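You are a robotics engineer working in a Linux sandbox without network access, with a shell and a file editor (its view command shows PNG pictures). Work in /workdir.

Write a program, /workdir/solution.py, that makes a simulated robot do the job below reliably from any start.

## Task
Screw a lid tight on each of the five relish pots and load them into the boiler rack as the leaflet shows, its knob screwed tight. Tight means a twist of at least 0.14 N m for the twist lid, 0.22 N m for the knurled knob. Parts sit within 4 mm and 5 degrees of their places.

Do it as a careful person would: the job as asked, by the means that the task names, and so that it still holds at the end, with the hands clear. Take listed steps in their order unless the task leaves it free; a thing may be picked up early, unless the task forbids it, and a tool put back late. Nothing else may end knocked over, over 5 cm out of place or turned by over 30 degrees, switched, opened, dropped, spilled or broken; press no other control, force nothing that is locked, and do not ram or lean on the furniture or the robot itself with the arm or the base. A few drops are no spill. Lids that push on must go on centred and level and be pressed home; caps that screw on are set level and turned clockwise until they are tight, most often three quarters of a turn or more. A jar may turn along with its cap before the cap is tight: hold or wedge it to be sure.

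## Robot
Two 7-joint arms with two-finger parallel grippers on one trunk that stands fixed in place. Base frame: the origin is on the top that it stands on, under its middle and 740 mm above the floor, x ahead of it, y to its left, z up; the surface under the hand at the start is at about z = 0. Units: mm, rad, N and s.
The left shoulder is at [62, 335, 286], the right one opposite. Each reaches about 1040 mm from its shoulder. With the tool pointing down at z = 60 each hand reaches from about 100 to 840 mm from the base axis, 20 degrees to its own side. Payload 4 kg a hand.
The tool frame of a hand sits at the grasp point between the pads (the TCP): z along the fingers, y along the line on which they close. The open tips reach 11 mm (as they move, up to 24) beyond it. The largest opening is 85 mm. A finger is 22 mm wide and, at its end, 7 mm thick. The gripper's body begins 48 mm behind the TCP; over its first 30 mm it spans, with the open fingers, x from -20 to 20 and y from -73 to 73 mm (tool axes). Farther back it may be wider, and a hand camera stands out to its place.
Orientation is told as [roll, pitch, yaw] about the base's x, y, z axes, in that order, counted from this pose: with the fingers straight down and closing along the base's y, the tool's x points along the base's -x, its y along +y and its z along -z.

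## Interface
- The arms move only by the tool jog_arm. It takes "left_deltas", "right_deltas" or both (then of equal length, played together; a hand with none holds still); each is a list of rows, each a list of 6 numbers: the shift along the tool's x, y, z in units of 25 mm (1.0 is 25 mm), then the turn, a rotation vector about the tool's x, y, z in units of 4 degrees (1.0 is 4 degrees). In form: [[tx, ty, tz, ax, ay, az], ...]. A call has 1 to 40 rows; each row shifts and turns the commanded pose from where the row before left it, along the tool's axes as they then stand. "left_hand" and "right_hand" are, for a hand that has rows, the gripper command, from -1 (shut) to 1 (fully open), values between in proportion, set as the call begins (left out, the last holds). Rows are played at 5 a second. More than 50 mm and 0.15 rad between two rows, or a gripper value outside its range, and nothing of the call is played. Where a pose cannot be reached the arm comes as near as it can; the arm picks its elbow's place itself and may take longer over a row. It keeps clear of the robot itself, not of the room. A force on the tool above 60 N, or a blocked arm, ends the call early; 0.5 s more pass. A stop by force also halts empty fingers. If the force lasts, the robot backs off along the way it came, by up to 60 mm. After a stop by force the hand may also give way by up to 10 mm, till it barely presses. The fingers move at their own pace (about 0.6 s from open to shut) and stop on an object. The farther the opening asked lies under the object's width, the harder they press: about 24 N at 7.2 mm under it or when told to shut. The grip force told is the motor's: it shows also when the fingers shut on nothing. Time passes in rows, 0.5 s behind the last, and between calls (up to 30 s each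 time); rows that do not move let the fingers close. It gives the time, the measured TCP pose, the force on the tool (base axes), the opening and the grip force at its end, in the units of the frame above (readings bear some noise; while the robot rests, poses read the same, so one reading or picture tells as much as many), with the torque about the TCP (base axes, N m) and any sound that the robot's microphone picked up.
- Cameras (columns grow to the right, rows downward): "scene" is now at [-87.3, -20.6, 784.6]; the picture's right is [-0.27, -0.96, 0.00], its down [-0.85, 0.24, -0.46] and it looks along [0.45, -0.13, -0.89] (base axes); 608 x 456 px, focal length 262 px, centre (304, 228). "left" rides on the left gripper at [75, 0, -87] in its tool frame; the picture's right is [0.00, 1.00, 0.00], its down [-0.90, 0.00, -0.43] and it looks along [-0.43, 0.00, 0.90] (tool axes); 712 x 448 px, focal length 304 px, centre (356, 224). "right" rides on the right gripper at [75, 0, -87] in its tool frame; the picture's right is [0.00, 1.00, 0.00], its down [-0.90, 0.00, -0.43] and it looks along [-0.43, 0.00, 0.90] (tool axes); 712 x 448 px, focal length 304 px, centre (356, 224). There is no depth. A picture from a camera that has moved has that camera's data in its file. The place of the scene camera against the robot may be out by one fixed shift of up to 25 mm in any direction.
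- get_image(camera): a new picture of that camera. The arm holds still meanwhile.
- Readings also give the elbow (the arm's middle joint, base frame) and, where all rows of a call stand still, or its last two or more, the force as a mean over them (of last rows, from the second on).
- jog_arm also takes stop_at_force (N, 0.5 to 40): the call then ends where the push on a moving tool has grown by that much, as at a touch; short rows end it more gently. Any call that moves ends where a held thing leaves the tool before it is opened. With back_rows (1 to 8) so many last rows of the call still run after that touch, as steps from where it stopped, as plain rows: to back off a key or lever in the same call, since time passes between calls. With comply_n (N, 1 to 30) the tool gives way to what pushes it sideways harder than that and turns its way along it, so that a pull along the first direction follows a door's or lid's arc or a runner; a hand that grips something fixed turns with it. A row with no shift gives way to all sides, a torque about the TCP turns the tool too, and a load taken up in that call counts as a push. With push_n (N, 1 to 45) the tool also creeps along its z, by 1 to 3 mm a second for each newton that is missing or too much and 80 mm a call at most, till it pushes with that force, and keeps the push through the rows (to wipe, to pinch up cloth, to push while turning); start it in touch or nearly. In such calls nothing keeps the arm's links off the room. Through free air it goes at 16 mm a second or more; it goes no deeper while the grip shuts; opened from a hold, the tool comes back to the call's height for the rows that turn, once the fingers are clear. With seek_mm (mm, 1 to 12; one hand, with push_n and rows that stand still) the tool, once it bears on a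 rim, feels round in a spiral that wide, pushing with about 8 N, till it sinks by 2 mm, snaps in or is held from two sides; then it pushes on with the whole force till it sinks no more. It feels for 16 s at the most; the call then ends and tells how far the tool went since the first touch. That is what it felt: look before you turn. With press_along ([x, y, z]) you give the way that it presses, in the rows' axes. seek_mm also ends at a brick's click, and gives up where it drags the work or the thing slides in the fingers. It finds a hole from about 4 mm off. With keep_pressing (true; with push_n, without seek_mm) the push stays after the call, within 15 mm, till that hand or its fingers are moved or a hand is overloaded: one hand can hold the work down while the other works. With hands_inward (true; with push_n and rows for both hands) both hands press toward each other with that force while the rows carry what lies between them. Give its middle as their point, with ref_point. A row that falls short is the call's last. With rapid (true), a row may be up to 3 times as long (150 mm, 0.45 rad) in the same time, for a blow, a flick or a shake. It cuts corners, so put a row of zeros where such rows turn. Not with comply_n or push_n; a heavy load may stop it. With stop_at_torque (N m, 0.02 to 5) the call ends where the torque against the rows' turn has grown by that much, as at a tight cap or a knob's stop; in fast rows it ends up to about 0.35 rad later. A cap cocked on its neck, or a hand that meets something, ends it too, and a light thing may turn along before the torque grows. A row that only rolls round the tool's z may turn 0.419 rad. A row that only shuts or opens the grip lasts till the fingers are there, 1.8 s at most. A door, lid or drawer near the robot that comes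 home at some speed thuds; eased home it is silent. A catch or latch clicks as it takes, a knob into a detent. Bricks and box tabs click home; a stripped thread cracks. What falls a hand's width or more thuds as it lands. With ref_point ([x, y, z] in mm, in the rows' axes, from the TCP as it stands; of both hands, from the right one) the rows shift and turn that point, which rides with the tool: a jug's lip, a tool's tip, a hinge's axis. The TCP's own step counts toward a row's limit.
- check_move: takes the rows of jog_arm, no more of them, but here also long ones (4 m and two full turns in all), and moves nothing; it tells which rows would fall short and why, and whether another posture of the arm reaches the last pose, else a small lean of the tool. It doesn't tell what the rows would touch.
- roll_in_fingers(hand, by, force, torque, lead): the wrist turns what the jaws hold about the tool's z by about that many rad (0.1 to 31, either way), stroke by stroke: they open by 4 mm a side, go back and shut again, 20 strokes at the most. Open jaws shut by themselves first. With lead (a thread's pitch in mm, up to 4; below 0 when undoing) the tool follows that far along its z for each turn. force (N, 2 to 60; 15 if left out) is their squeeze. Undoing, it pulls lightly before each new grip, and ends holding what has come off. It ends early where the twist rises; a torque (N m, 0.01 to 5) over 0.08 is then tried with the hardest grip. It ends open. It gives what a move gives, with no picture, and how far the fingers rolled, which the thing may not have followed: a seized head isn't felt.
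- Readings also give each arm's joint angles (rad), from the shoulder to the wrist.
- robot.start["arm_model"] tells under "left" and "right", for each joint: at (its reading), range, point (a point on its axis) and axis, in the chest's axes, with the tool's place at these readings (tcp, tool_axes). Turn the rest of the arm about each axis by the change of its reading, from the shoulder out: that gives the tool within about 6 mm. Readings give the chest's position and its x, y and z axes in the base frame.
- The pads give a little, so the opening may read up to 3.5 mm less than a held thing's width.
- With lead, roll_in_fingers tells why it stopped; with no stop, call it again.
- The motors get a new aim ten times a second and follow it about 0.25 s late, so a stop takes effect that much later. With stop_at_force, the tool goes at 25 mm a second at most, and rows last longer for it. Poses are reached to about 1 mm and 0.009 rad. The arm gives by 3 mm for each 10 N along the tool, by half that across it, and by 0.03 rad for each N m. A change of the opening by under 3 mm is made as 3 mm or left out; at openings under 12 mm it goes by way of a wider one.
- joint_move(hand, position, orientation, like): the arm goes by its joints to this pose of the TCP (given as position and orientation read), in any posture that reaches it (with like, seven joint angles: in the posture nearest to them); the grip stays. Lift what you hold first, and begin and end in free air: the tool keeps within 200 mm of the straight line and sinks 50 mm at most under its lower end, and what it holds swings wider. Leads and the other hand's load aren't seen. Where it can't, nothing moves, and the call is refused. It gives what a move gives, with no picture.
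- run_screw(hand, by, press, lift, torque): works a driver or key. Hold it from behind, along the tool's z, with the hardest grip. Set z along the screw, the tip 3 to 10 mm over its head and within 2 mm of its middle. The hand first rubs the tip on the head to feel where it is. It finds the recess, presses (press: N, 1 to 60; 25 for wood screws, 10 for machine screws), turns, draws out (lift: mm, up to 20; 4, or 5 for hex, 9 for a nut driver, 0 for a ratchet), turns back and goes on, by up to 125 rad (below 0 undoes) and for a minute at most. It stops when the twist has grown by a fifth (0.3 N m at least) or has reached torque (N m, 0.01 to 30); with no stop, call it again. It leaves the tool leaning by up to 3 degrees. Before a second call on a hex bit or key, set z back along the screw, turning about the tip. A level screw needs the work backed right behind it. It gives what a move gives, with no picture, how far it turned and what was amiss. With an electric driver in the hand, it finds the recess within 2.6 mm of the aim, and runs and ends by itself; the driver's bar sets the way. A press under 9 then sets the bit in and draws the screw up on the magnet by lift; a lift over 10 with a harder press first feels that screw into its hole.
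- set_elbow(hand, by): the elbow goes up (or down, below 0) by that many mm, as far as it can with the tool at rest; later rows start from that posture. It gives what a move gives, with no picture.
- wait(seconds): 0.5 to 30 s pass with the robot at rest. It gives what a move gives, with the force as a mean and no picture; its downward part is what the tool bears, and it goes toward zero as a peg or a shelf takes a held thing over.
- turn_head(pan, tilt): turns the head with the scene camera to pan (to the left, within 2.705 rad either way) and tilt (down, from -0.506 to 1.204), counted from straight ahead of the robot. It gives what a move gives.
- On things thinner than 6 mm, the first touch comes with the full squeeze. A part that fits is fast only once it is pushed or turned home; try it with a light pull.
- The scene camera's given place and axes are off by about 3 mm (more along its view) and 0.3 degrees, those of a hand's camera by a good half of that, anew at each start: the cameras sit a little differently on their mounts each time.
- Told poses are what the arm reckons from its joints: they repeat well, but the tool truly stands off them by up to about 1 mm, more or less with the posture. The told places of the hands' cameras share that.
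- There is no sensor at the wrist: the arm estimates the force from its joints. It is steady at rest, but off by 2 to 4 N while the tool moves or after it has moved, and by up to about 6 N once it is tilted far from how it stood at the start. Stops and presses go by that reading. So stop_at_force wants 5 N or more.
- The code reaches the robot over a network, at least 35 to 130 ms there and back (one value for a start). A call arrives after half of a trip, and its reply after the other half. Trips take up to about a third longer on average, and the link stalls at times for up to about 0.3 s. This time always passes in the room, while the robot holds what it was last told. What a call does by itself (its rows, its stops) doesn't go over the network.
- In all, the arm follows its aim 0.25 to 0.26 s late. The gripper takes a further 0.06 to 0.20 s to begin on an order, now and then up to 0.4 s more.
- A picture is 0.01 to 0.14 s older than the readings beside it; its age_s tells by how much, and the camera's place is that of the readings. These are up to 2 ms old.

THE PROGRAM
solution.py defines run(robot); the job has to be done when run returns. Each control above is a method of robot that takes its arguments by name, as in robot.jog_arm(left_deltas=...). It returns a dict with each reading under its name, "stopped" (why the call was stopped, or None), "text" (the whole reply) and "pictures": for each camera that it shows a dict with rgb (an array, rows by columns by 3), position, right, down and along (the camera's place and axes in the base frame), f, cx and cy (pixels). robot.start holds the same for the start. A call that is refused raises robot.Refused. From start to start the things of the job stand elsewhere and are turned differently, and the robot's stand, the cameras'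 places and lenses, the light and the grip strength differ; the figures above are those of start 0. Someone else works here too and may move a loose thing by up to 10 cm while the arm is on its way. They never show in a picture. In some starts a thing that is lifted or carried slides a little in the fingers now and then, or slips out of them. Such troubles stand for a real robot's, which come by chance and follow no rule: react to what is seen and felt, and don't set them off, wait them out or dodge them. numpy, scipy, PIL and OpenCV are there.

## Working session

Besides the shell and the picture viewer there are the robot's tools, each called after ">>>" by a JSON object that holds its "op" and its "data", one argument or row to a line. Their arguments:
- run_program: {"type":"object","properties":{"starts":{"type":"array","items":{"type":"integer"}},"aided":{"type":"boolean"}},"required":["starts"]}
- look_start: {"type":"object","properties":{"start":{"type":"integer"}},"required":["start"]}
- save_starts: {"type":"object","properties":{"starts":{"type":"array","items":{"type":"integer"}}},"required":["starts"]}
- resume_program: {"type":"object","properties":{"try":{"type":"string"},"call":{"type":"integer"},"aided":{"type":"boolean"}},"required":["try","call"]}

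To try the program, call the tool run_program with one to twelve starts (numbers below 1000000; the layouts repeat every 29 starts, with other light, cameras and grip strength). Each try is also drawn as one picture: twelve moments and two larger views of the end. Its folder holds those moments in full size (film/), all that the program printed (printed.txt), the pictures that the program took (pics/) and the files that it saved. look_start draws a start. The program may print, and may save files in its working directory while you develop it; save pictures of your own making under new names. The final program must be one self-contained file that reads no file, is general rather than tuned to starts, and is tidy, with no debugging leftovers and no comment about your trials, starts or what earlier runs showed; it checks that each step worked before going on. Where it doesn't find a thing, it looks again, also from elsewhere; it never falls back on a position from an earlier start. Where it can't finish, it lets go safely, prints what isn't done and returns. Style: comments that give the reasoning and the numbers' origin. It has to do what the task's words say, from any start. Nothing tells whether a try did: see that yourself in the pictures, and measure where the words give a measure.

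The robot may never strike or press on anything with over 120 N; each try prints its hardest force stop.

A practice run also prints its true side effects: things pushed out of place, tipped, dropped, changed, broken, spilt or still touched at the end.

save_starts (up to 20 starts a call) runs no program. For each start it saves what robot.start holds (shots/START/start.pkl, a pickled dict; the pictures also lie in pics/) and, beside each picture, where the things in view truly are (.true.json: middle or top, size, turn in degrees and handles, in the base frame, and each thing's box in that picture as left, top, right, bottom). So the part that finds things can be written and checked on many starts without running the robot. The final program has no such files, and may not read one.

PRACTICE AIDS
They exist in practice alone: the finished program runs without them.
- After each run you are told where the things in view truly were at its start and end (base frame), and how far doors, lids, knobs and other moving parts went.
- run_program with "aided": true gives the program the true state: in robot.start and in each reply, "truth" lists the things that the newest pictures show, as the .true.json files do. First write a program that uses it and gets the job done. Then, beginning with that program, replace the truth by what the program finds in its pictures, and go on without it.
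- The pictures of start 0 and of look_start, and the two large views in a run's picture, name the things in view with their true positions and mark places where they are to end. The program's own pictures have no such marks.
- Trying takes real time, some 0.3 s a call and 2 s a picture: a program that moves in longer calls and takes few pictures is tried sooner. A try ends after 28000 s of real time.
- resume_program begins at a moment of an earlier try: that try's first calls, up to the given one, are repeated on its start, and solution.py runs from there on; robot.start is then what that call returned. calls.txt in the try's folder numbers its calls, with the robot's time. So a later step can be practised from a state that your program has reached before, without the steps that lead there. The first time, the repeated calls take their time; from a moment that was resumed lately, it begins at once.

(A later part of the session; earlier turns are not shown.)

```bash
cd /workdir && sed -n 520,915p src/4_job.py
```

```text
            foot = pot.foot + UP * (LID_HOME - PLATE_TOP)
            for middle in arm.yaws(foot, self.spoke(foot) + stroke / 2, pi / 2, radians(135) - stroke / 2):
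                yaws = np.linspace(middle + stroke / 2, middle - stroke / 2, 8)
                if pot not in found and self.reaches(arm, LID, foot, yaws):
                    found[pot] = yaws[0], yaws[-1]
        return found

    def set_lid(self):
        self.eyes.sought = KINDS   # all the pots are in the rack
        arm = self.fetch(LID, lambda arm, lean: not lean and self.strokes(arm))
        pot, (first, last) = self.rarest(self.strokes(arm), self.strokes(self.other(arm)))
        # The pot has play in its ring, so the lid is aimed at the pot itself.
        if not self.eyes.measure(self.bring(arm, pot.foot, first, CLEAR + 20), pot, reach=4):
            raise Trouble("the open pot does not show in its ring")
        self.insert(arm, pot.foot + UP * (LID_STARTS - PLATE_TOP), first, entry=PLATE_TOP + POT.height)
        arm.press(6)
        arm.load, pot.kind = None, CLOSED_POT
        arm.spin(first - last, radians(8), push_n=6)
        arm.ease()
        arm.grip(LID.width + SPARE / 2)
        arm.go(arm.pose.level(CLEAR))

    def meetings(self, arm):
        """Where this hand can hold out a closed pot: the pot's foot, its first pose, and the other hand's.

        The other hand points straight away from its shoulder, which keeps its wrist untwisted.
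        """
        helper = self.other(arm)
        for distance, inward in product((665, 710, 755), (62, 70, 54, 46, 38, 30)):
            yaw = -helper.side * radians(inward)
            foot = (helper.shoulder + distance * heading(yaw)) * [1, 1, 0] + UP * 160
            stroke = [holding(CLOSED_POT, foot, yaw + side * LID_STROKE / 2, 0.0) for side in (1, -1)]
            if (all(abs(pose.yaw - arm.azimuth(foot)) < radians(130) for pose in stroke)
                    and self.room.gap(arm, stroke, WIDE_OPEN) > 10):
                yield foot, stroke[0], Pose(foot + UP * 22, yaw, radians(85)).back(6)

    def take_by_lid(self, pot):
        """Grip a closed pot in its ring; returns the hand and its pose."""
        for arm in (self.working, self.other(self.working)):
            yaw = self.across_spoke(arm, pot.foot)
            if yaw is not None and any(self.meetings(arm)):
                break
        else:
            raise Trouble("no hand can take the closed pot")
        arm.opening = CLOSED_POT.width + SPARE / 2
        self.travel(arm, holding(CLOSED_POT, pot.foot, yaw, 0.0).level(CLEAR + 5))
        if not self.eyes.measure(self.look_at_rack(arm), pot, reach=4):
            raise Trouble("the lid does not show on its pot")
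        pose = holding(CLOSED_POT, pot.foot, yaw, 0.0)
        arm.go(pose.level(arm.at[2]), pose.raised(24), within=0.8)
        if not self.take_hold(arm, pot, pose):
            raise Trouble("the fingers have missed the lid")
        return arm, pose

    def lift_out(self):
        """In its ring a pot spins at about 0.1 N m, and no second hand has room there: lift it by its lid."""
        pot = next(pot for pot in self.placed(CLOSED_POT) if not pot.done)
        arm, pose = self.take_by_lid(pot)
        self.room.loaded.remove(pot)
        arm.go(pose.raised(40), step=8)
        arm.go(pose.level(CLEAR + 30))

    def tighten_lid(self):
        """Hold the pot with the other hand, and twist the lid until that hand feels that it is tight."""
        arm, helper = self.working, self.other(self.working)
        foot, first, hold = next(self.meetings(arm))
        self.travel(arm, first)
        self.look(arm)
        arm.go(arm.pose_for(foot, first.yaw), within=0.8)
        self.room.rest(arm, arm.pose, CLOSED_POT.width, arm.load)
        helper.opening = WIDE_OPEN
        try:
            self.take_way(helper, hold.back(85))
            try:
                helper.go(hold, step=12, within=1.0)
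                self.twist_lid(arm, helper)
            finally:
                helper.grip(WIDE_OPEN)
                helper.go(helper.pose.back(85))
            self.park(helper)
        except Trouble:
            self.park(helper)
            raise
        finally:
            self.room.rest(arm, self.parking[arm], WIDE_OPEN)

    @staticmethod
    def twist_lid(arm, helper):
        """Hold the pot and turn the lid in small steps until it is tight.

        0.14 N m are asked for, but the mean of the two arms' readings may be off by 0.3, so only
        0.6 leave no doubt. A weak grip slips before that, at 0.35 N m or more. That shows in the
        opening, which grows by most of a mm as the pads climb over one of the lid's ridges.
        """
        start, slack = arm.pose, arm.twist - helper.twist
        helper.grip(0)
        if helper.width < POT.width / 2:
            # The lid has come up alone. It is set down from the fingertips' height.
            arm.load = Load(Thing(LID, arm.at), np.array([0, 0, tip_reach(LID.width) + 3]), 0.0, 0.0)
            raise Trouble("the lid's thread has not taken")
        if abs(helper.width - POT.width) > MISREAD:
            raise Trouble("the second hand has no hold on the pot")
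        felt = 0.0
        for _ in range(4):
            narrowest = arm.width
            for _ in range(20):
                # At the thread's end the twist grows by up to 0.2 N m a degree, so 3 degrees are a safe step.
                if arm.spin(LID_STROKE / 20, radians(4)) or arm.width < narrowest - 1.5:
                    break
                felt, narrowest = max(felt, (arm.twist - helper.twist - slack) / 2), min(narrowest, arm.width)
                if felt > (0.3 if arm.width > narrowest + 0.5 else 0.6):
                    arm.load.thing.done = True
                    return
            arm.grip(CLOSED_POT.width + SPARE / 2)
            arm.go(start)
            arm.grip(0)
        raise Trouble("the lid does not get tight")

    # ------------------------------------------------------------------ the disc and the knob

    def set_disc(self):
        def serves(arm, lean):
            return self.reaches(arm, DISC, self.on_post(POST_TOP), [arm.azimuth(self.rack.foot)], lean)

        arm = self.fetch(DISC, serves)
        yaw = arm.azimuth(self.rack.foot)
        # The disc leaves the camera a band of 15 degrees; from this far back the band crosses the stud.
        self.bring(arm, self.rack.foot, yaw, 260, back=95 + 200 * tan(arm.load.lean))
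        self.insert(arm, self.on_post(POST_TOP), yaw, entry=STUD_TOP)
        self.leave(arm, self.on_post(POST_TOP), SPARE)

    def set_knob(self):
        def serves(arm, lean):
            yaws = arm.azimuth(self.rack.foot) + np.linspace(-KNOB_STROKE, KNOB_STROKE, 7) / 2
            return not lean and self.reaches(arm, KNOB, self.on_post(KNOB_HOME), yaws)

        arm = self.fetch(KNOB, serves)
        yaw = arm.azimuth(self.rack.foot) + KNOB_STROKE / 2
        self.bring(arm, self.rack.foot, yaw, CLEAR + 10)
        self.insert(arm, self.on_post(KNOB_STARTS), yaw, entry=STUD_TOP)
        arm.press(5)
        arm.spin(KNOB_STROKE, radians(8), push_n=5)
        arm.ease()
        self.pull_at_knob(arm)
        if arm.load:
            raise Trouble("the knob's thread has not taken")

    def pull_at_knob(self, arm):
        """If its thread has taken, the rack's 21 N hold the hand back, time and again: then let go of it."""
        lifted, knob = arm.pose.raised(10), arm.carried()
        if arm.feel(lifted) and arm.feel(lifted):
            self.let_go(arm, 12)
            self.room.loaded.append(replace(knob, foot=knob.foot * [1, 1, 0] + UP * (KNOB_STARTS - KNOB_PITCH / 2)))

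    def tighten_knob(self):
        """Stroke by stroke until the twist rises. Past that point it grows by 0.05 N m a degree.

        The torque's reading jumps while the arm moves, so a stop alone proves nothing. The knob is
        tight when a stroke gets nowhere and the reading drops by well over the 0.22 N m that are
        asked for as the resting hand lets go.
        """
        arm, knob = self.working, self.placed(KNOB)[0]
        for _ in range(18):
            flats = (arm.azimuth(knob.foot) + KNOB_STROKE / 2 + 0.1 - arm.pose.yaw) // (pi / 4)
            start = holding(KNOB, knob.foot, arm.pose.yaw + flats * pi / 4, 0.0)
            if flats:
                arm.spin(arm.pose.yaw - start.yaw, radians(20))
            arm.lift_elbow(90)
            arm.go(start.level(arm.at[2]), start)
            arm.grip(0)
            if abs(arm.width - KNOB.width) > MISREAD:
                raise Trouble("the fingers have missed the knob")
            stroke = start.yaw - arm.azimuth(knob.foot) + KNOB_STROKE / 2
            if arm.spin(stroke, radians(10), stop_at_torque=0.3):
                arm.spin(radians(5), radians(1.5))
            held, turned = arm.twist, start.yaw - arm.pose.yaw
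            arm.grip(KNOB.width + 12)
            if turned < radians(45) and held - arm.twist > 0.35:
                knob.done = True
                return arm.go(arm.pose.level(CLEAR + 15))
            knob.foot[2] = max(knob.foot[2] - KNOB_PITCH * turned / (2 * pi), KNOB_HOME)
        raise Trouble("the knob does not get tight")

    # ------------------------------------------------------------------ when a step fails

    def recover(self):
        """Raise the hand, set down what it holds, and see anew what is where."""
        arm = self.working
        if arm.load and arm.load.thing.kind is KNOB and apart(arm.load_foot(), self.rack.foot) < 10:
            self.pull_at_knob(arm)
        kind = arm.load.thing.kind if arm.load else None
        if kind is CLOSED_POT:
            self.eyes.sought = (RACK, DISC, DIVIDER, POT, CLOSED_POT, LID, KNOB)
        if kind and arm.width < kind.width - 8:
            arm.load = None
        # A lid or the knob may have turned over even in the fingers.
        if kind in (LID, KNOB) or (kind in POTS and not arm.load):
            self.lost = self.lost or kind
        if not arm.load and not arm.opening:
            arm.grip(arm.width + SPARE / 2)
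        if arm.at[2] < CLEAR - 5:
            # Leaning far, the wrist would meet its stop on the way up; only a load has to keep the lean.
            arm.go(replace(arm.pose, lean=min(arm.pose.lean, pi if arm.load else radians(40))).level(CLEAR))
        if arm.load:
            # Only a closed pot that is still held well goes on as it is.
            if (kind is not CLOSED_POT or self.lost or arm.load.lean
                    or not self.eyes.measure_load(self.eyes.from_hand(arm), arm)):
                self.put_aside(arm)
        elif self.surveyed and not self.lost and not self.placed(KNOB):
            arm.grip(WIDE_OPEN)
            self.eyes.update(self.look(arm))
        if self.divider and not self.placed(DISC) and not arm.load:
            self.take_stock()
        self.troubled = False

    def take_stock(self):
        """See what is in the rack: a pot may have stayed behind without its lid, or a lid fallen onto a pot."""
        arm = min(self.arms, key=lambda arm: abs(apart(arm.shoulder, self.rack.foot) - 450))
        self.travel(arm, Pose(self.rack.foot, arm.azimuth(self.rack.foot)).level(CLEAR + 15))
        picture = self.look_at_rack(arm)
        if self.lost in POTS:
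            return   # one that has jammed in its ring could pass for seated from this one side
        for ring, kind in product(range(POT.count), POTS):
            known, seen = self.pot_in(ring), Thing(kind, self.divider.ring(ring))
            if (not known or known.kind is not kind) and self.eyes.measure(picture, seen, reach=4):
                self.room.loaded = [thing for thing in self.room.loaded if thing is not known] + [seen]
        disc = Thing(DISC, self.on_post(POST_TOP))
        if self.eyes.confirm(picture, disc):
            self.room.loaded.append(disc)

    def retrieve(self):
        """Find the part that is lost, and turn it until it stands upright on the table."""
        kind = self.lost
        alike = POTS if kind in POTS else (LID, CLOSED_POT) if kind is LID else (KNOB,)
        for _ in range(6):
            if sum(thing.kind in alike for thing in self.room.loose + self.room.loaded) >= kind.count:
                break
            fallen = self.find_fallen(kind)
            if not fallen:
                self.lost = None
                raise Trouble(f"the {kind.name} is nowhere to be seen")
            seats = [self.divider.ring(ring) for ring in range(POT.count) if kind in POTS and not self.pot_in(ring)]
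            seat = next((seat for seat in seats if apart(seat, fallen.middle) < 5), None)
            if seat is not None and fallen.middle[2] < RING_TOP + 12 and fallen.axis[2] > 0:
                self.room.loaded.append(Thing(kind, seat))   # it has fallen into a ring
                break
            if fallen.bottom < 8 and abs(fallen.axis[2]) > cos(radians(20)):
                thing = Thing(kind, fallen.middle * [1, 1, 0], blur=3.0)
                if self.feels_upright(thing) if kind is LID else fallen.axis[2] > 0:
                    self.room.loose.append(thing)
                    break
                fallen = Fallen(kind, thing.foot + UP * SHAPES[kind][-1][-1], Rotation.from_euler("x", pi))
            elif kind is LID and fallen.axis[2] < 0:
                # Its silhouette does not tell its sides apart, so it is laid flat by the shorter turn.
                fallen.turn *= Rotation.from_euler("x", pi)
            self.turn_up(fallen)
        else:
            raise Trouble(f"the {kind.name} does not come to stand upright")
        self.lost = None

    def find_fallen(self, kind):
        """Examine each patch of the part's colour, beginning with those near the hand that last held it."""
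        last, examined = self.working.at, []
        self.working.grip(WIDE_OPEN)
        for picture in chain([self.look(self.working)], self.views()):
            for place in sorted(self.eyes.patches(picture, kind), key=lambda place: apart(place, last)):
                if all(apart(place, other) > 25 for other in examined):
                    examined.append(place)
                    pictures = self.look_round(place)
                    if len(pictures) > 1 and (fallen := self.eyes.fit_fallen(pictures, kind, place)):
                        return fallen
        return None

    def look_round(self, place):
        """Three close pictures of this place, from sides as far apart as the arms can get."""
        def merit(stand):
            arm, pose = stand
            distances = [np.linalg.norm(pose.at + pose.axes @ CAMERA - picture.position) for picture in pictures]
            return min(distances, default=0) + 100 * (arm is self.working) - 2 * arm.cramp(pose) - 100 * pose.lean

        # So far ahead of the place and beside it, the camera still has it in view and clear of the fingers.
        stands, pictures, offsets = [], [], (70, -50, 30 + 110j, 30 - 110j, -50 + 100j, -50 - 100j)
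        for arm, offset, lean in product(self.arms, offsets, np.radians([0, 25, 45])):
            aim = place + abs(offset) * heading(arm.azimuth(place) + np.angle(offset))
            pose = Pose(aim, arm.azimuth(aim), lean).back(140)
            if self.room.gap(arm, [pose], WIDE_OPEN) > 10:
                stands.append((arm, pose))
        while stands and len(pictures) < 3:
            (arm, pose), *stands = sorted(stands, key=merit, reverse=True)
            arm.opening = WIDE_OPEN
            if self.room.way(arm, pose):
                self.travel(arm, pose)
                pictures.append(self.look(arm))
        return pictures

    def feels_upright(self, lid):
        """A lid's two sides look much alike, but shut fingers go 9 mm further down into its hollow."""
        def tips_at(z):
            return Pose(lid.foot + UP * (z + PAD_HALF_WIDTH * abs(sin(lean))), yaw, lean).back(tip_reach(0))

        plan = self.plan(lid, lambda arm, lean: True)
        if not plan:
            raise Trouble("no hand gets to the fallen lid")
        arm, yaw, lean = plan[1].arm, plan[1].pose.yaw, plan[1].pose.lean
        self.travel(arm, plan[1].pose.back(LOOK_BACK))
        arm.grip(0)
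        arm.go(tips_at(25), within=0.8)
        if arm.feel(tips_at(4)):
            arm.feel(tips_at(4))
        upright = arm.at[2] > tips_at(7.5).at[2]
        arm.go(tips_at(25), plan[1].pose.back(LOOK_BACK))
        return upright

    def turns(self, fallen):
        """Grasps across the part's level diameter, best first: kind, arm, pose and the lean to set it down with.

        Low over the table the hand can lean from -40 to 65 degrees, and from -50 to 80 with the part
        under it. So one turn leaves an upturned lid some 65 degrees short, from where it falls upright.
        """
        grasps, axis = [], fallen.axis
        twists, leans = np.radians(range(-120, 121, 5)), np.radians(range(-40, 66, 15))
        for (kind, along), arm, twist, lean, depth in product(HOLDS[fallen.kind], self.arms, twists, leans, (10, 5, 0)):
            middle = fallen.middle + along * axis
            yaw = arm.azimuth(middle) + twist
            if abs(axis @ heading(yaw + pi / 2)) < 0.1:
                upright = wrap(lean + atan2(axis @ heading(yaw), axis[2]) - radians(15)) + radians(15)
                last = float(np.clip(upright, radians(-50), radians(80)))
                lowest = middle[2] - depth * cos(lean) - PAD_HALF_WIDTH * abs(sin(lean))
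                pose = Pose(middle, yaw, lean).back(tip_reach(kind.width) - depth).raised(max(0, 3 - lowest))
                cost = (8 * abs(upright - last) + 5 * abs(axis @ pose.axes[:, 1]) + lean ** 2 + last ** 2 / 2
                        + abs(twist) / 3 - depth / 5 + along / 15 + arm.cramp(pose) / 100 + self.tried[kind, arm, lean])
                grasps.append((cost, kind, arm, pose, last))
        for _, kind, arm, pose, last in sorted(grasps, key=lambda grasp: grasp[0]):
            if self.room.gap(arm, pose.approach(), kind.width + 12) > 1 and not arm.winds(pose):
                yield kind, arm, pose, last

    def pinches(self, fallen):
        """The same for a part that lies on its side with no room there: by its ends it is brought into the open."""
        if abs(fallen.axis[2]) > sin(radians(45 if fallen.kind is LID else 20)):
            return
        kind = fallen.kind.on_its_side()
        # Of a lid between the pots only the top can be had, and that perhaps only beside the stud.
        for share, aside, arm in product((0, 0.5, 0.63, 0.75), (0, 10, -10, 18, -18), self.arms):
            for yaw in arm.yaws(fallen.middle, atan2(*fallen.axis[1::-1]) + pi / 2, pi):
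                upwards = np.cross(fallen.axis, heading(yaw))
                tips = fallen.middle + aside * heading(yaw) + share * kind.tips * upwards * np.sign(upwards[2])
                pose = Pose(tips, yaw).back(tip_reach(kind.width))
                # The stud is 3 mm thinner than the post whose radius it is given.
                if self.room.gap(arm, pose.approach(), kind.width + 12) > -1.5:
                    yield kind, arm, pose, 0.0

    def turn_up(self, fallen):
        """Pick the part up, and set it down at a free place as nearly upright as the hand can turn it."""
        for kind, arm, pose, lean in chain(islice(self.turns(fallen), 40), islice(self.pinches(fallen), 10)):
            thing = Thing(kind, fallen.middle)
            if self.room.way(arm, pose.back(90)) and (rest := self.resting_place(thing, arm, lean, self.arms)):
                break
        else:
            raise Trouble(f"no hand can take the fallen {fallen.kind.name}")
        self.tried[kind, arm, pose.lean] += 1
        arm.opening = kind.width + 12
        self.travel(arm, pose.back(90))
        arm.go(pose.back(50), within=0.8)
        if not self.take_hold(arm, thing, pose):
            raise Trouble(f"the fingers have missed the fallen {kind.name}")
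        # Its foot is taken to lie under its middle, as low as the part will reach when it is turned.
        axes = Pose(pose.at, pose.yaw, lean).axes
        turned = Fallen(fallen.kind, 0 * UP, Rotation.from_matrix(axes @ pose.axes.T) * fallen.turn)
        arm.load.offset, arm.load.lean = arm.load.offset + axes.T @ UP * turned.bottom, lean
        arm.go(pose.raised(40), step=8)
        self.put_down(arm, *rest)

    def finish(self):
        """Leave both hands empty and clear of the work."""
        try:
            if self.working.load:
                self.put_aside(self.working)
            for arm in self.parking:
                self.park(arm)
        except Trouble as trouble:
            print(f"drawing back: {trouble}")


def run(robot):
    job, failures = Job(robot), Counter()
    # A step that has failed eight times will not get better; clearing up still comes first.
    while (steps := job.to_do()) and failures[steps[0][0]] < 8:
        name, step = steps[0]
        try:
            step()
        except Trouble as trouble:
            print(f"{name}: {trouble}")
            failures[name] += 1
            job.troubled = True
    job.finish()
    print("Not done: " + ", ".join(name for name, _ in steps) if steps else "The rack is loaded.")
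```

```bash
cd /workdir && cat src/2_eyes.py
```

```text
# ---------------------------------------------------------------------------- outlines

@dataclass(frozen=True, eq=False)
class Rim:
    """Points along an upright wall that has this colour on its inside.

    Points and outward normals are complex numbers, x + iy, in the thing's own frame. Where the
    wall faces the camera its outline is its bottom edge, elsewhere its top edge.
    """
    colour: str
    points: np.ndarray
    normals: np.ndarray
    bottom: object
    top: object
    depth: float = 20.0   # how far inside the wall the colour is sure


def round_rim(colour, radius, bottom, top, count, middles=(0,), depth=20.0):
    """The rim of a cylinder; a radius below zero stands for a bore."""
    spokes = np.exp(2j * pi * np.arange(count) / count)
    points = np.concatenate([middle + abs(radius) * spokes for middle in middles])
    return Rim(colour, points, np.tile(np.sign(radius) * spokes, len(middles)), bottom, top, depth)


# For each kind its rims, and the least mean contrast that tells it from a chance likeness. Radii
# and heights are those at which the colours' edges show in close pictures. The relish is seen
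# through the pot's mouth: the glass bounds it on the near side, its own level on the far side.
OUTLINES = {
    RACK: ([round_rim("grey", 94, 0, 4, 90)], 0.45),
    DISC: ([round_rim("blue", 67.5, 1.5, 2.7, 60)], 0.45),
    DIVIDER: ([round_rim("blue", radius, 19, 29, 12, RING_ORBIT * np.exp(1j * FIFTH * np.arange(5)), depth=1.0)
               for radius in (30.5, -28.5)], 0.08),
    POT: ([round_rim("relish", 21.1, 68, 63, 36)], 0.42),
    LID: ([round_rim("gold", 25.8, -0.7, 9, 36)], 0.3),
    KNOB: ([round_rim("black", 17, 27, 28.5, 32)], 0.45),
    CLOSED_POT: ([round_rim("gold", 25.8, 58.6, 68.3, 36)], 0.3),
}
KNOB_SHANK = round_rim("black", 12, 0, 0, 32)   # shows under the head when the knob is held
# The rack's holes lie on four circles, each with a hole in each of the five straight rows.
HOLES = round_rim("dark", 2.5, PLATE_TOP, PLATE_TOP, 4, [
    radius * np.exp(2j * pi * n / count)
    for radius, count in ((30, 10), (46, 15), (62, 20), (78, 25)) for n in range(count)])

# The ways in which a place (x, y, z, angle) may be free, each scaled to shift an outline by a mm.
SLIDES, RISES, TURNS = [[1, 0, 0, 0], [0, 1, 0, 0]], [[0, 0, 1, 0]], [[0, 0, 0, 1 / RING_ORBIT]]


def joint_rims(things):
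    """The rims of all these things as one outline, about the first one's foot."""
    return [replace(rim, points=complex(*(thing.foot - things[0].foot)[:2]) + rim.points * np.exp(1j * thing.angle),
                    normals=rim.normals * np.exp(1j * thing.angle),
                    bottom=rim.bottom + thing.foot[2], top=rim.top + thing.foot[2])
            for thing in things for rim in OUTLINES[thing.kind][0]]


def hull(thing, margin=3.0):
    """Points whose hull encloses the thing; of a post or hub only as much as of the part under it."""
    radius, top = thing.kind.solids[0]
    return thing.foot + np.vstack([circle(radius + margin, z, 20) for z in (0, top + margin)])


def finger_hulls(opening):
    """The pads and the links behind them, in tool axes, as the hand camera shows them."""
    tip, face = tip_reach(opening), opening / 2
    pad = (face - 1, tip + 1), (face + 8, tip + 1), (face + 16, tip - 6), (face - 1, tip - 40), (face + 16, tip - 40)
    link = (face - 4, tip - 36), (face + 33, tip - 44), (4, -56), (face + 36, -75), (4, -75)
    return [np.array([(x, side * y, z) for x in (-half, half) for y, z in corners])
            for corners, half in ((pad, 12), (link, 20)) for side in (1, -1)]


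class Leaflet:
    """The leaflet on its stand: a wedge, given by the middle of its lower edge and the way it leans."""
    HALF_WIDTH, DEPTH, HEIGHT, LEAN = 210.0, 193.0, 265.0, radians(30)

    def __init__(self, front, angle):
        self.front, self.back, self.along = front, heading(angle), heading(angle + pi / 2)

    @classmethod
    def rims(cls):
        """Its lower edge, and the lower half of its sides, which have the table behind them."""
        across, up = np.linspace(-1, 1, 12) * (cls.HALF_WIDTH - 15), np.linspace(15, 140, 6)
        sides = [Rim("paper", up * tan(cls.LEAN) + side * cls.HALF_WIDTH, np.full(6, side), up, up)
                 for side in (1j, -1j)]
        return [Rim("paper", 1j * across, np.full(12, -1 + 0j), 0, 0), *sides]

    def hull(self):
        profile = (-3, 0), (self.DEPTH, 0), (self.HEIGHT * tan(self.LEAN), self.HEIGHT + 5)
        return np.array([self.front + side * (self.HALF_WIDTH + 5) * self.along + back * self.back + z * UP
                         for side in (1, -1) for back, z in profile])

    def distance(self, points):
        offsets = points - self.front
        behind, beside = offsets @ self.back, np.abs(offsets @ self.along) - self.HALF_WIDTH
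        across = np.maximum(behind - self.DEPTH, offsets[:, 2] * sin(self.LEAN) - behind * cos(self.LEAN))
        outside = np.where((beside > 0) & (across > 0), np.hypot(beside, across), np.maximum(beside, across))
        return np.maximum(outside, offsets[:, 2] - self.HEIGHT)


class Table:
    """The table's top, which lies square to the robot."""

    def __init__(self, low, high):
        self.low, self.high = low, high
        self.edges = [(heading(0), high[0]), (heading(pi / 2), high[1]),
                      (heading(pi), -low[0]), (heading(-pi / 2), -low[1])]

    def grid(self, step, margin):
        axes = [np.arange(low + margin, high - margin, step) for low, high in zip(self.low, self.high)]
        return np.stack(np.meshgrid(*axes, 0.0, indexing="ij"), axis=-1).reshape(-1, 3)


# ---------------------------------------------------------------------------- pictures

def ramp(values, low, high):
    return np.clip((values - low) / (high - low), 0, 1)


def lattice(counts):
    return np.array(list(product(*(range(-count, count + 1) for count in counts))), float)


class Picture:
    """A picture with its geometry, and maps of how much each pixel looks like each material."""

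    def __init__(self, shot, tints):
        """tints counts the yellowish tints in all of this camera's pictures; this one is added."""
        self.position = np.array(shot["position"], float)
        self.axes = np.array([shot["right"], shot["down"], shot["along"]], float)
        self.focal, self.centre = shot["f"], np.array([shot["cx"], shot["cy"]]) - 0.5
        # The ratios of red and blue to green do not change with the light's strength, and a
        # camera's cast only shifts their logarithms. The table has the commonest yellowish tint.
        red, green, blue = cv2.split(np.log(cv2.GaussianBlur(np.float32(shot["rgb"]), (0, 0), 0.7) + 4))
        red, blue, lit = red - green, blue - green, green > np.log(50)
        counts, reds, blues = np.histogram2d(red[lit], blue[lit], tints.shape, ((-0.27, 0.33), (-0.63, -0.23)))
        tints += counts
        row, column = np.unravel_index(cv2.GaussianBlur(tints, (0, 0), 1.5).argmax(), tints.shape)
        # Blue, grey, the table and gold lie near one line of tints, at a yellow of -0.9, 0, 1 and 2.
        # Red tells how far off that line a pixel is, and light how much brighter than the table nearby.
        self.yellow = 1 + (float(blues[column:column + 2].mean()) - blue) / 0.4
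        self.red = (red - float(reds[row:row + 2].mean())) / 0.4 - 0.25 * (self.yellow - 1)
        table = np.float32(lit & (np.hypot(self.yellow - 1, self.red) < 0.2))
        usual = (green * (table + 1e-3)).sum() / (table + 1e-3).sum()
        self.light = green - (cv2.blur(green * table, (121, 121)) + 0.02 * usual) / (cv2.blur(table, (121, 121)) + 0.02)
        self.light[green > np.log(250)] *= 3   # what is clipped is brighter than it shows
        self.hidden = np.zeros(green.shape, np.uint8)
        self.maps = {}

    def paint(self, colour):
        yellow, red, light = self.yellow, self.red, self.light
        match colour:
            case "table":
                return ramp(np.hypot(yellow - 1, 2 * red), 0.6, 0.3) * ramp(light, -1.0, -0.7)
            case "paper":
                return 1 - self.paint("table")
            case "gold":   # its highlights are paler, but brighter than the table
                return np.maximum(ramp(yellow, 1.15, 1.6), ramp(light, 0.15, 0.35) * ramp(yellow, 0.4, 0.8))
            case "relish":   # from pale pink in a highlight to deep red
                return 1.3 * np.sqrt(ramp(red, 0.1, 2.4))
            case "red":      # relish behind glass, highlights and all
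                return ramp(red, 0.1, 0.5)
            case "blue":
                return ramp(yellow + red, 0.9, -1.2)
            case "grey":
                return ramp(yellow, 0.95, 0.05) * ramp(yellow, -0.7, -0.3) * ramp(red, 0.5, 0.2)
            case "black":   # its top is a dull grey, its sides mirror the table darkly
                return ramp(0.6 * (1 - yellow) - light, 0.4, 1.4) * ramp(yellow, -0.7, -0.3) * ramp(red, 0.5, 0.2)
            case "dark":   # the divider's blue rings are left out
                return np.where(self.paint("blue") > 0.6, np.nan, -light)

    def project(self, points):
        seen = (points - self.position) @ self.axes.T
        return np.clip(self.centre + self.focal * seen[..., :2] / np.maximum(seen[..., 2:], 1), -30000, 30000)

    def covered(self, hulls):
        mask = np.zeros_like(self.hidden)
        for points in hulls:
            if ((points - self.position) @ self.axes[2]).max() > 1:
                cv2.fillConvexPoly(mask, cv2.convexHull(np.int32(self.project(points) + 0.5)), 1)
        return mask

    def silhouettes(self, fallen):
        """The colour and the mask of each of its cylinders, of which the nearer hide the farther."""
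        hulls, nearer = fallen.hulls(), 0
        for index in np.argsort([np.linalg.norm(points.mean(axis=0) - self.position) for points in hulls]):
            mask = self.covered([hulls[index]])
            yield SHAPES[fallen.kind][index][0], mask & ~np.uint8(nearer)
            nearer = mask | nearer

    def without(self, hulls):
        """The same picture, less what these hulls cover."""
        picture = copy(self)
        picture.hidden, picture.maps = self.hidden | self.covered(hulls), {}
        return picture

    def strength(self, colour):
        """The colour's map, with NaN for what is hidden."""
        if colour not in self.maps:
            self.maps[colour] = np.float32(np.where(self.hidden, np.nan, self.paint(colour)))
        return self.maps[colour]

    def sample(self, colour, points):
        """The colour's strength at rows of points; NaN where they are hidden or out of view."""
        pixels = np.float32(self.project(points))
        return np.vstack([cv2.remap(self.strength(colour), part, None, cv2.INTER_LINEAR, borderValue=np.nan)
                          for part in np.array_split(pixels, len(pixels) // 30000 + 1)])

    def contrast(self, rims, places, gap):
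        """How much more colour there is just inside the rims than outside, for places (x, y, z, angle)."""
        middles, turns = places[:, :1] + 1j * places[:, 1:2], np.exp(1j * places[:, 3:])
        # An edge is smeared over a pixel or so to each side.
        gap = np.maximum(gap, 1.2 * np.linalg.norm(places[:, :3] - self.position, axis=1, keepdims=True) / self.focal)
        parts = []
        for rim in rims:
            points, normals = middles + rim.points * turns, rim.normals * turns
            facing = ((complex(*self.position[:2]) - points) * normals.conj()).real > 0
            z = places[:, 2:3] + np.where(facing, rim.bottom, rim.top)
            inside, outside = (self.sample(rim.colour, np.dstack([xy.real, xy.imag, z]))
                               for xy in (points - np.minimum(gap, rim.depth) * normals, points + gap * normals))
            parts.append(inside - outside)
        return np.hstack(parts)

    def scores(self, rims, places, gap, in_view=1.0):
        """The mean contrast for each place; less of it counts where less than this share is in view."""
        parts = (self.contrast(rims, part, gap) for part in np.array_split(places, len(places) // 1000 + 1))
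        return np.concatenate([np.nan_to_num(part).mean(axis=1) / np.maximum(np.isfinite(part).mean(axis=1), in_view)
                               for part in parts])

    def likeness(self, kind, place, in_view):
        """The outline's contrast there as a multiple of the least one; none unless this share is in view."""
        rims, least = OUTLINES[kind]
        contrast = self.contrast(rims, place[None], 1.5)
        return np.nanmean(contrast) / least if np.isfinite(contrast).mean() >= in_view else 0.0

    def stands_free(self, thing):
        """Whether the table shows round it. That tells the knob from black parts of the robot."""
        radius, top = thing.kind.solids[0]
        around = self.sample("table", thing.foot + circle(radius + 9, top, 24)[None])
        return np.nan_to_num(around, nan=0.5).mean() > (0.62 if thing.kind is KNOB else 0.2)

    def bare(self, thing):
        """Whether mostly the table shows where the thing's body or hub would be."""
        radius, top = thing.kind.solids[-1]
        body = thing.foot + np.array([circle(0.7 * radius, z, 6) for z in np.linspace(0, top, 4)])
        return np.nan_to_num(self.sample("table", body)).mean() > 0.55


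def fit(pictures, rims, places, step, moves, in_view=1.0):
    """The place where the rims show best: the best of these, refined along the moves in ever finer steps."""
    while True:
        scores = sum(picture.scores(rims, places, 0.75 * step, in_view) for picture in pictures)
        best, step = places[scores.argmax()], step / 2
        if step < 0.1:
            return best
        places = best + step * lattice([2] * len(moves)) @ moves


def fit_near(picture, thing, reach, moves=SLIDES, in_view=1.0):
    """The place where the thing shows best, within that reach of where it is thought to be."""
    step, moves = min(4.0, reach / 2), moves + TURNS * (thing.kind is DIVIDER)
    places = [*thing.foot, thing.angle] + step * lattice([int(np.ceil(reach / step))] * len(moves)) @ moves
    return fit([picture], OUTLINES[thing.kind][0], places, step, moves, in_view)


def sightings(picture, table, kinds):
    """The things on the table that the picture shows. What one covers cannot be taken for another."""
    found, grid = [], table.grid(5, margin=15)
    grid = grid[np.linalg.norm(grid - picture.position, axis=1) < 1200]   # beyond, the knob is under 9 pixels wide
    for kind in kinds:
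        rims, least = OUTLINES[kind]
        radius, top = kind.solids[-1]
        coloured = np.nan_to_num(picture.sample(rims[0].colour, grid[:, None] + circle(0.7 * radius, top, 3)))
        angles = np.radians(np.arange(0, 72, 4)) if kind is DIVIDER else [0.0]
        places = np.array([(*foot, angle) for foot in grid[coloured.max(axis=1) > 0.5] for angle in angles])
        if not len(places):
            continue
        scores = picture.scores(rims, places, 4.0)
< truncated lines 279-296 >
...."""

    def __init__(self, link, room):
        self.link, self.room = link, room
        self.sought = KINDS
        self.refuted = []   # what was seen from afar but not from close by
        self.tints = defaultdict(lambda: np.zeros((60, 40)))
        self.shifts = defaultdict(lambda: np.zeros(3))   # each camera's true place less the told one

    def take(self, camera):
        picture = Picture(self.link.call("get_image", camera=camera)["pictures"][camera], self.tints[camera])
        return picture.without([self.room.leaflet.hull()] if self.room.leaflet else [])

    def from_head(self, pan):
        self.link.call("turn_head", pan=pan, tilt=1.15)
        picture = self.take("scene")
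        picture.position += self.shifts["scene"]
        # The black fingertips would pass for the knob.
        box = np.array(list(product((-45, 45), (-95, 95), (-130, 40))))
        return picture.without([arm.at + box @ arm.axes.T for arm in self.room.arms])

    def from_hand(self, arm):
        picture = self.take(arm.name)
        picture.position += self.shifts[arm.name] @ picture.axes
        picture.hidden[-25:] = 1   # the palm
        return picture.without([arm.at + points @ arm.axes.T for points in finger_hulls(arm.width)])

    # ------------------------------------------------------------------ the first survey

    def map_room(self, from_head, from_hands):
        """Find the table, the leaflet and the things, and how far the head camera's told place is out."""
        for _ in range(2):
            self.room.table = self.find_table(from_head + from_hands)
            self.room.leaflet = self.find_leaflet(from_head + from_hands)
            far, near = ([picture.without([self.room.leaflet.hull()]) for picture in pictures]
                         for pictures in (from_head, from_hands))
            if not self.shifts["scene"].any():
                self.shifts["scene"] = self.head_shift(far, near)
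                for picture in from_head:
                    picture.position += self.shifts["scene"]
        for picture in far + near:
            self.update(picture)

    @staticmethod
    def find_table(pictures):
        """The largest yellow patch; its neighbours are of other colours."""
        xs, ys = np.arange(-700, 1500, 10.0), np.arange(-1200, 1200, 10.0)
        plane = np.stack(np.meshgrid(xs, ys, 0.0, indexing="ij"), axis=-1)[:, :, 0]
        yellow = np.any([picture.sample("table", plane) > 0.7 for picture in pictures], axis=0)
        count, patches, sizes, _ = cv2.connectedComponentsWithStats(
            cv2.morphologyEx(np.uint8(yellow), cv2.MORPH_OPEN, np.ones((5, 5))))
        if count < 2:
            raise Trouble("no table in sight")
        top = patches == 1 + sizes[1:, cv2.CC_STAT_AREA].argmax()
        xs, ys = (axis[lengths > 0.25 * lengths.max()] for axis, lengths in ((xs, top.sum(1)), (ys, top.sum(0))))
        return Table((xs[0], ys[0]), (xs[-1], ys[-1]))

    def find_leaflet(self, pictures):
        table = self.room.table
        places = np.array([(*foot, angle) for foot in table.grid(24, 60) for angle in np.arange(54) * 2 * pi / 54])
        # Its stand is on the table too, which rules out the table's own edges.
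        backs = places[:, :2] + Leaflet.DEPTH * np.column_stack([np.cos(places[:, 3]), np.sin(places[:, 3])])
        places = places[((backs > table.low) & (backs < table.high)).all(axis=1)]
        place = fit(pictures, Leaflet.rims(), places, 24, SLIDES + [[0, 0, 0, 1 / Leaflet.HALF_WIDTH]])
        return Leaflet(place[:3], place[3])

    def head_shift(self, from_head, from_hands):
        """The shift that brings the things in the head's pictures onto those in the hands' pictures."""
        sure = [thing for picture in from_hands for thing in sightings(picture, self.room.table, KINDS)]
        slopes, misses = [], []
        for picture in from_head:
            for thing in sightings(picture, self.room.table, KINDS):
                ray = thing.foot + UP * thing.kind.solids[0][1] - picture.position
                for twin in sure:
                    if twin.kind is thing.kind and apart(twin.foot, thing.foot) < 50:
                        slopes += [[1, 0, -ray[0] / ray[2]], [0, 1, -ray[1] / ray[2]]]
                        misses += list((twin.foot - thing.foot)[:2])
        slopes = np.reshape(slopes, (-1, 3))
        return least_squares(lambda shift: [*(slopes @ shift - misses), *(shift / 8)], np.zeros(3),
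                             loss="soft_l1", f_scale=3).x

    def calibrate(self, arm, pictures, rack):
        """The rack stands at one place on the table, so where it seems to be tells the camera's error."""
        seeming = [fit_near(picture, rack, 8, SLIDES + RISES)[:3] for picture in pictures]
        slopes = [np.hstack([np.eye(3)[:, :2], -picture.axes.T]) for picture in pictures]
        x, y, *shift = np.linalg.lstsq(np.vstack(slopes), np.hstack(seeming), rcond=None)[0]
        rack.foot = np.array([x, y, 0.0])
        self.shifts[arm.name] += shift

    # ------------------------------------------------------------------ keeping track

    def update(self, picture):
        """Add what is newly in sight, move what has been moved, and forget what is gone."""
        room = self.room
        picture = picture.without(map(hull, room.loaded))
        seen = sightings(picture, room.table, [kind for kind in self.sought if kind is not RACK or not room.loaded])
        room.loose = [old for old in room.loose if old.kind is RACK or not picture.bare(old)
                      or any(apart(new.foot, old.foot) < old.kind.radius for new in room.known(old.kind, seen))]
        for new in seen:
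            old = min(room.known(new.kind), key=lambda old: apart(old.foot, new.foot), default=None)
            if not old or (new.kind is not RACK and apart(old.foot, new.foot) > 1.7 * new.kind.radius):
                # A refuted thing counts again only when it shows from close by, within 350 mm.
                ghosts = room.known(new.kind, self.refuted) if new.blur > 3.5 else []
                if all(apart(new.foot, ghost.foot) > 25 for ghost in ghosts):
                    room.loose.append(new)
            elif new.blur < old.blur or apart(old.foot, new.foot) > new.blur + old.blur:
                old.foot, old.angle, old.blur = new.foot, new.angle, new.blur

    @staticmethod
    def measure(picture, thing, reach=8.0, least=0.7):
        """Fit the thing's place anew, within that reach; False if it does not show there.

        A thing that is expected needs less contrast than a new one: highlights can pale it.
        """
        place = fit_near(picture, thing, reach, in_view=0.4)
        if picture.likeness(thing.kind, place, 0.3) < least:
            return False
        thing.foot, thing.angle, thing.blur = place[:3], place[3], 1.0
        return True

    def confirm(self, picture, thing):
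        """Whether the thing shows within 3 mm of its place."""
        twin = copy(thing)
        return self.measure(picture, twin) and apart(twin.foot, thing.foot) < 3

    def measure_rack(self, picture, rack):
        """Fit the rack and what is in it as one piece, which someone may have moved; False if it does not show."""
        stack = [rack, *self.room.loaded]
        rims, moves = joint_rims(stack), SLIDES + TURNS
        near = [*rack.foot, 0] + 3 * lattice([2, 2, 2]) @ moves
        far = fit_near(picture, rack, 130) * [1, 1, 1, 0] + 3 * lattice([60]) @ TURNS
        places = np.array([fit([picture], rims, first, 3, moves, in_view=0.3) for first in (near, far)])
        # What lies under other parts adds no contrast, so a true fit scores from 0.2 up.
        scores = picture.scores(rims, places, 1.5, in_view=0.3)
        if scores.max() < 0.15:
            return False
        *foot, angle = places[int(scores[1] > 1.3 * scores[0])]
        axis, moved = rack.foot, apart(foot, rack.foot) > 12
        for thing in stack:
            thing.foot = swung(thing.foot, axis, angle) + foot - axis
            # The divider turns freely on the post, but the heavy rack turns only if it is moved.
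            thing.angle += angle * (moved or thing is not rack)
        return True

    def measure_holes(self, picture, rack):
        """The rack's own angle shows only in its holes. Round pots only the outer ones show, 14 degrees apart."""
        pots = [hull(thing, margin=1.0) for thing in self.room.loaded if thing.kind in POTS]
        places = [*rack.foot, rack.angle] + lattice([6 if pots else 36]) @ TURNS
        rack.angle = fit([picture.without(pots)], [HOLES], places, 1, TURNS)[3]

    @staticmethod
    def measure_load(picture, arm):
        """Allow for what the load has slid in the fingers; False if it does not show between them."""
        thing, load = arm.carried(), arm.load
        rims = OUTLINES[thing.kind][0] + [KNOB_SHANK] * (thing.kind is KNOB)
        # It slides straight down, or was grasped a little ahead or behind. Both at once would be along the
        # line of sight, where only its size tells, and that is spoilt by a like colour behind it.
        # The knob's sides do not even show against the black fingers.
        forwards = [[*heading(arm.pose.yaw) * (thing.kind is not KNOB), 0]]
        near = lattice([1, 1]) @ (forwards + RISES)
        far = np.vstack([lattice([6]) @ forwards, (lattice([6]) - 6) @ RISES])
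        besides = [[*arm.axes[:, 1], 0]] + TURNS * (thing.kind is DIVIDER)
        firsts = [*thing.foot, thing.angle] + lattice([2, 12][:len(besides)]) @ besides
        places = np.array([fit([picture], rims, np.vstack(firsts + shifts[:, None]), 0.7, forwards + RISES + besides,
                               in_view=0.3) for shifts in (near, far)])
        # A fit scatters by 2 mm, more than the grasp does. So it counts only if it is clearly
        # better than any fit near the place where the thing was grasped.
        stayed, slid = picture.scores(rims, places, 1.5, in_view=0.3)
        *foot, angle = places[int(slid > 1.1 * stayed)]
        if slid > 1.1 * stayed:
            load.offset = arm.axes.T @ (foot - arm.at) * [1, 0, 1]
        load.angle = angle - arm.pose.yaw
        return max(stayed, slid) > 0.25

    # ------------------------------------------------------------------ parts that have fallen

    def strange(self, picture, kind):
        """The maps of this kind's colours, less the pots and lids that are known."""
        things = self.room.loose + self.room.loaded
        closed = self.room.known(CLOSED_POT, things)
        lids = self.room.known(LID) + [Thing(LID, pot.foot + UP * (LID_HOME - PLATE_TOP)) for pot in closed]
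        known = {"red": self.room.known(POT, things) + closed, "gold": lids, "black": []}
        return {colour: picture.without([hull(thing, margin=0.5) for thing in known[colour]]).strength(colour)
                for colour, *_ in SHAPES[kind]}

    def patches(self, picture, kind):
        """The places of patches that have this kind's colours and about its size, but are no known thing."""
        table, rack = self.room.table, self.room.known(RACK)[0]
        coloured = np.any([strength > 0.7 for strength in self.strange(picture, kind).values()], axis=0)
        mask = cv2.morphologyEx(np.uint8(coloured), cv2.MORPH_OPEN, np.ones((3, 3)))
        _, _, sizes, middles = cv2.connectedComponentsWithStats(mask)
        for size, middle in zip(sizes[1:, cv2.CC_STAT_AREA], middles[1:]):
            ray = np.append((middle - picture.centre) / picture.focal, 1) @ picture.axes
            high, low = ((z - picture.position[2]) / ray[2] for z in (POST_TOP, max(10, kind.height / 2)))
            in_rack = apart(picture.position + high * ray, rack.foot) < RACK.radius
            depth = high if in_rack else low
            place, area = picture.position + depth * ray, size * (depth / picture.focal) ** 2 / np.linalg.norm(ray)
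            # A lid on edge covers 600 mm2 and a closed pot up to 4000; but of what lies between the pots, little shows.
            least = 200 if in_rack and kind is not KNOB else 550
            under = picture.position[:2] - ray[:2] * picture.position[2] / ray[2]
            if depth > 0 and least < area < 5000 and (table.low < under).all() and (under < table.high).all():
                yield place

    def fit_fallen(self, pictures, kind, place):
        """The part near this place whose silhouettes cover most of its colours and least of any other; or None."""
        maps = [self.strange(picture, kind) for picture in pictures]
        gains = [{colour: np.nan_to_num(strength - 0.5) for colour, strength in view.items()} for view in maps]

        def lying(values):
            return Fallen(kind, values[:3], Rotation.from_rotvec([*values[3:], 0]))

        def loss(values):
            part = lying(values)
            covers = sum(cv2.mean(gain[colour], mask)[0] * cv2.countNonZero(mask)
                         for picture, gain in zip(pictures, gains) for colour, mask in picture.silhouettes(part))
            return 100 * max(0, -3 - part.bottom) - covers   # nothing lies under the table's top

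        def refined(first):
            simplex = np.vstack([first, first + np.diag([6, 6, 6, 0.4, 0.4])])
            options = dict(initial_simplex=simplex, xatol=0.05, fatol=5)
            return minimize(loss, first, method="Nelder-Mead", options=options)

        # A wide search finds the middle, but may settle on a wrong tilt: so other tilts are tried as well.
        bounds = [(middle - 45, middle + 45) for middle in place[:2]] + [(0, place[2] + 40)] + [(-pi, pi)] * 2
        rough = differential_evolution(loss, bounds, popsize=12, tol=0.003, polish=False, seed=0).x
        tilts = [rough[3:], (0, 0), (pi, 0), *circle(pi / 2, 0, 8)[:, :2]]
        best = lying(min((refined(np.array([*rough[:3], *tilt])) for tilt in tilts), key=lambda result: result.fun).x)
        if kind is POT and abs(best.axis[2]) > cos(radians(25)):
            # From above its silhouette is much the same either way up, but only the mouth has the bright outline.
            pot = Thing(POT, best.middle + SHAPES[POT][-1][-1] * best.axis * np.sign(best.axis[2]) - 63 * UP)
            if any(self.measure(picture, copy(pot), reach=4, least=1.2) for picture in pictures) != (best.axis[2] > 0):
                best.turn *= Rotation.from_euler("x", pi)
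        # Unlike a shadow or a glare, a part stands out from what is round it.
        inside, around = [], []
        for picture, view in zip(pictures, maps):
            whole = picture.covered(best.hulls())
            inside += [view[colour][mask > 0] for colour, mask in picture.silhouettes(best)]
            around += [strength[cv2.dilate(whole, np.ones((11, 11))) > whole] for strength in view.values()]
        inside, around = np.concatenate(inside), np.concatenate(around)
        shows = np.isfinite(inside).sum() > 0.12 * len(inside) and np.nanmean(inside) - np.nanmean(around) > 0.5
        return best if shows else None
```

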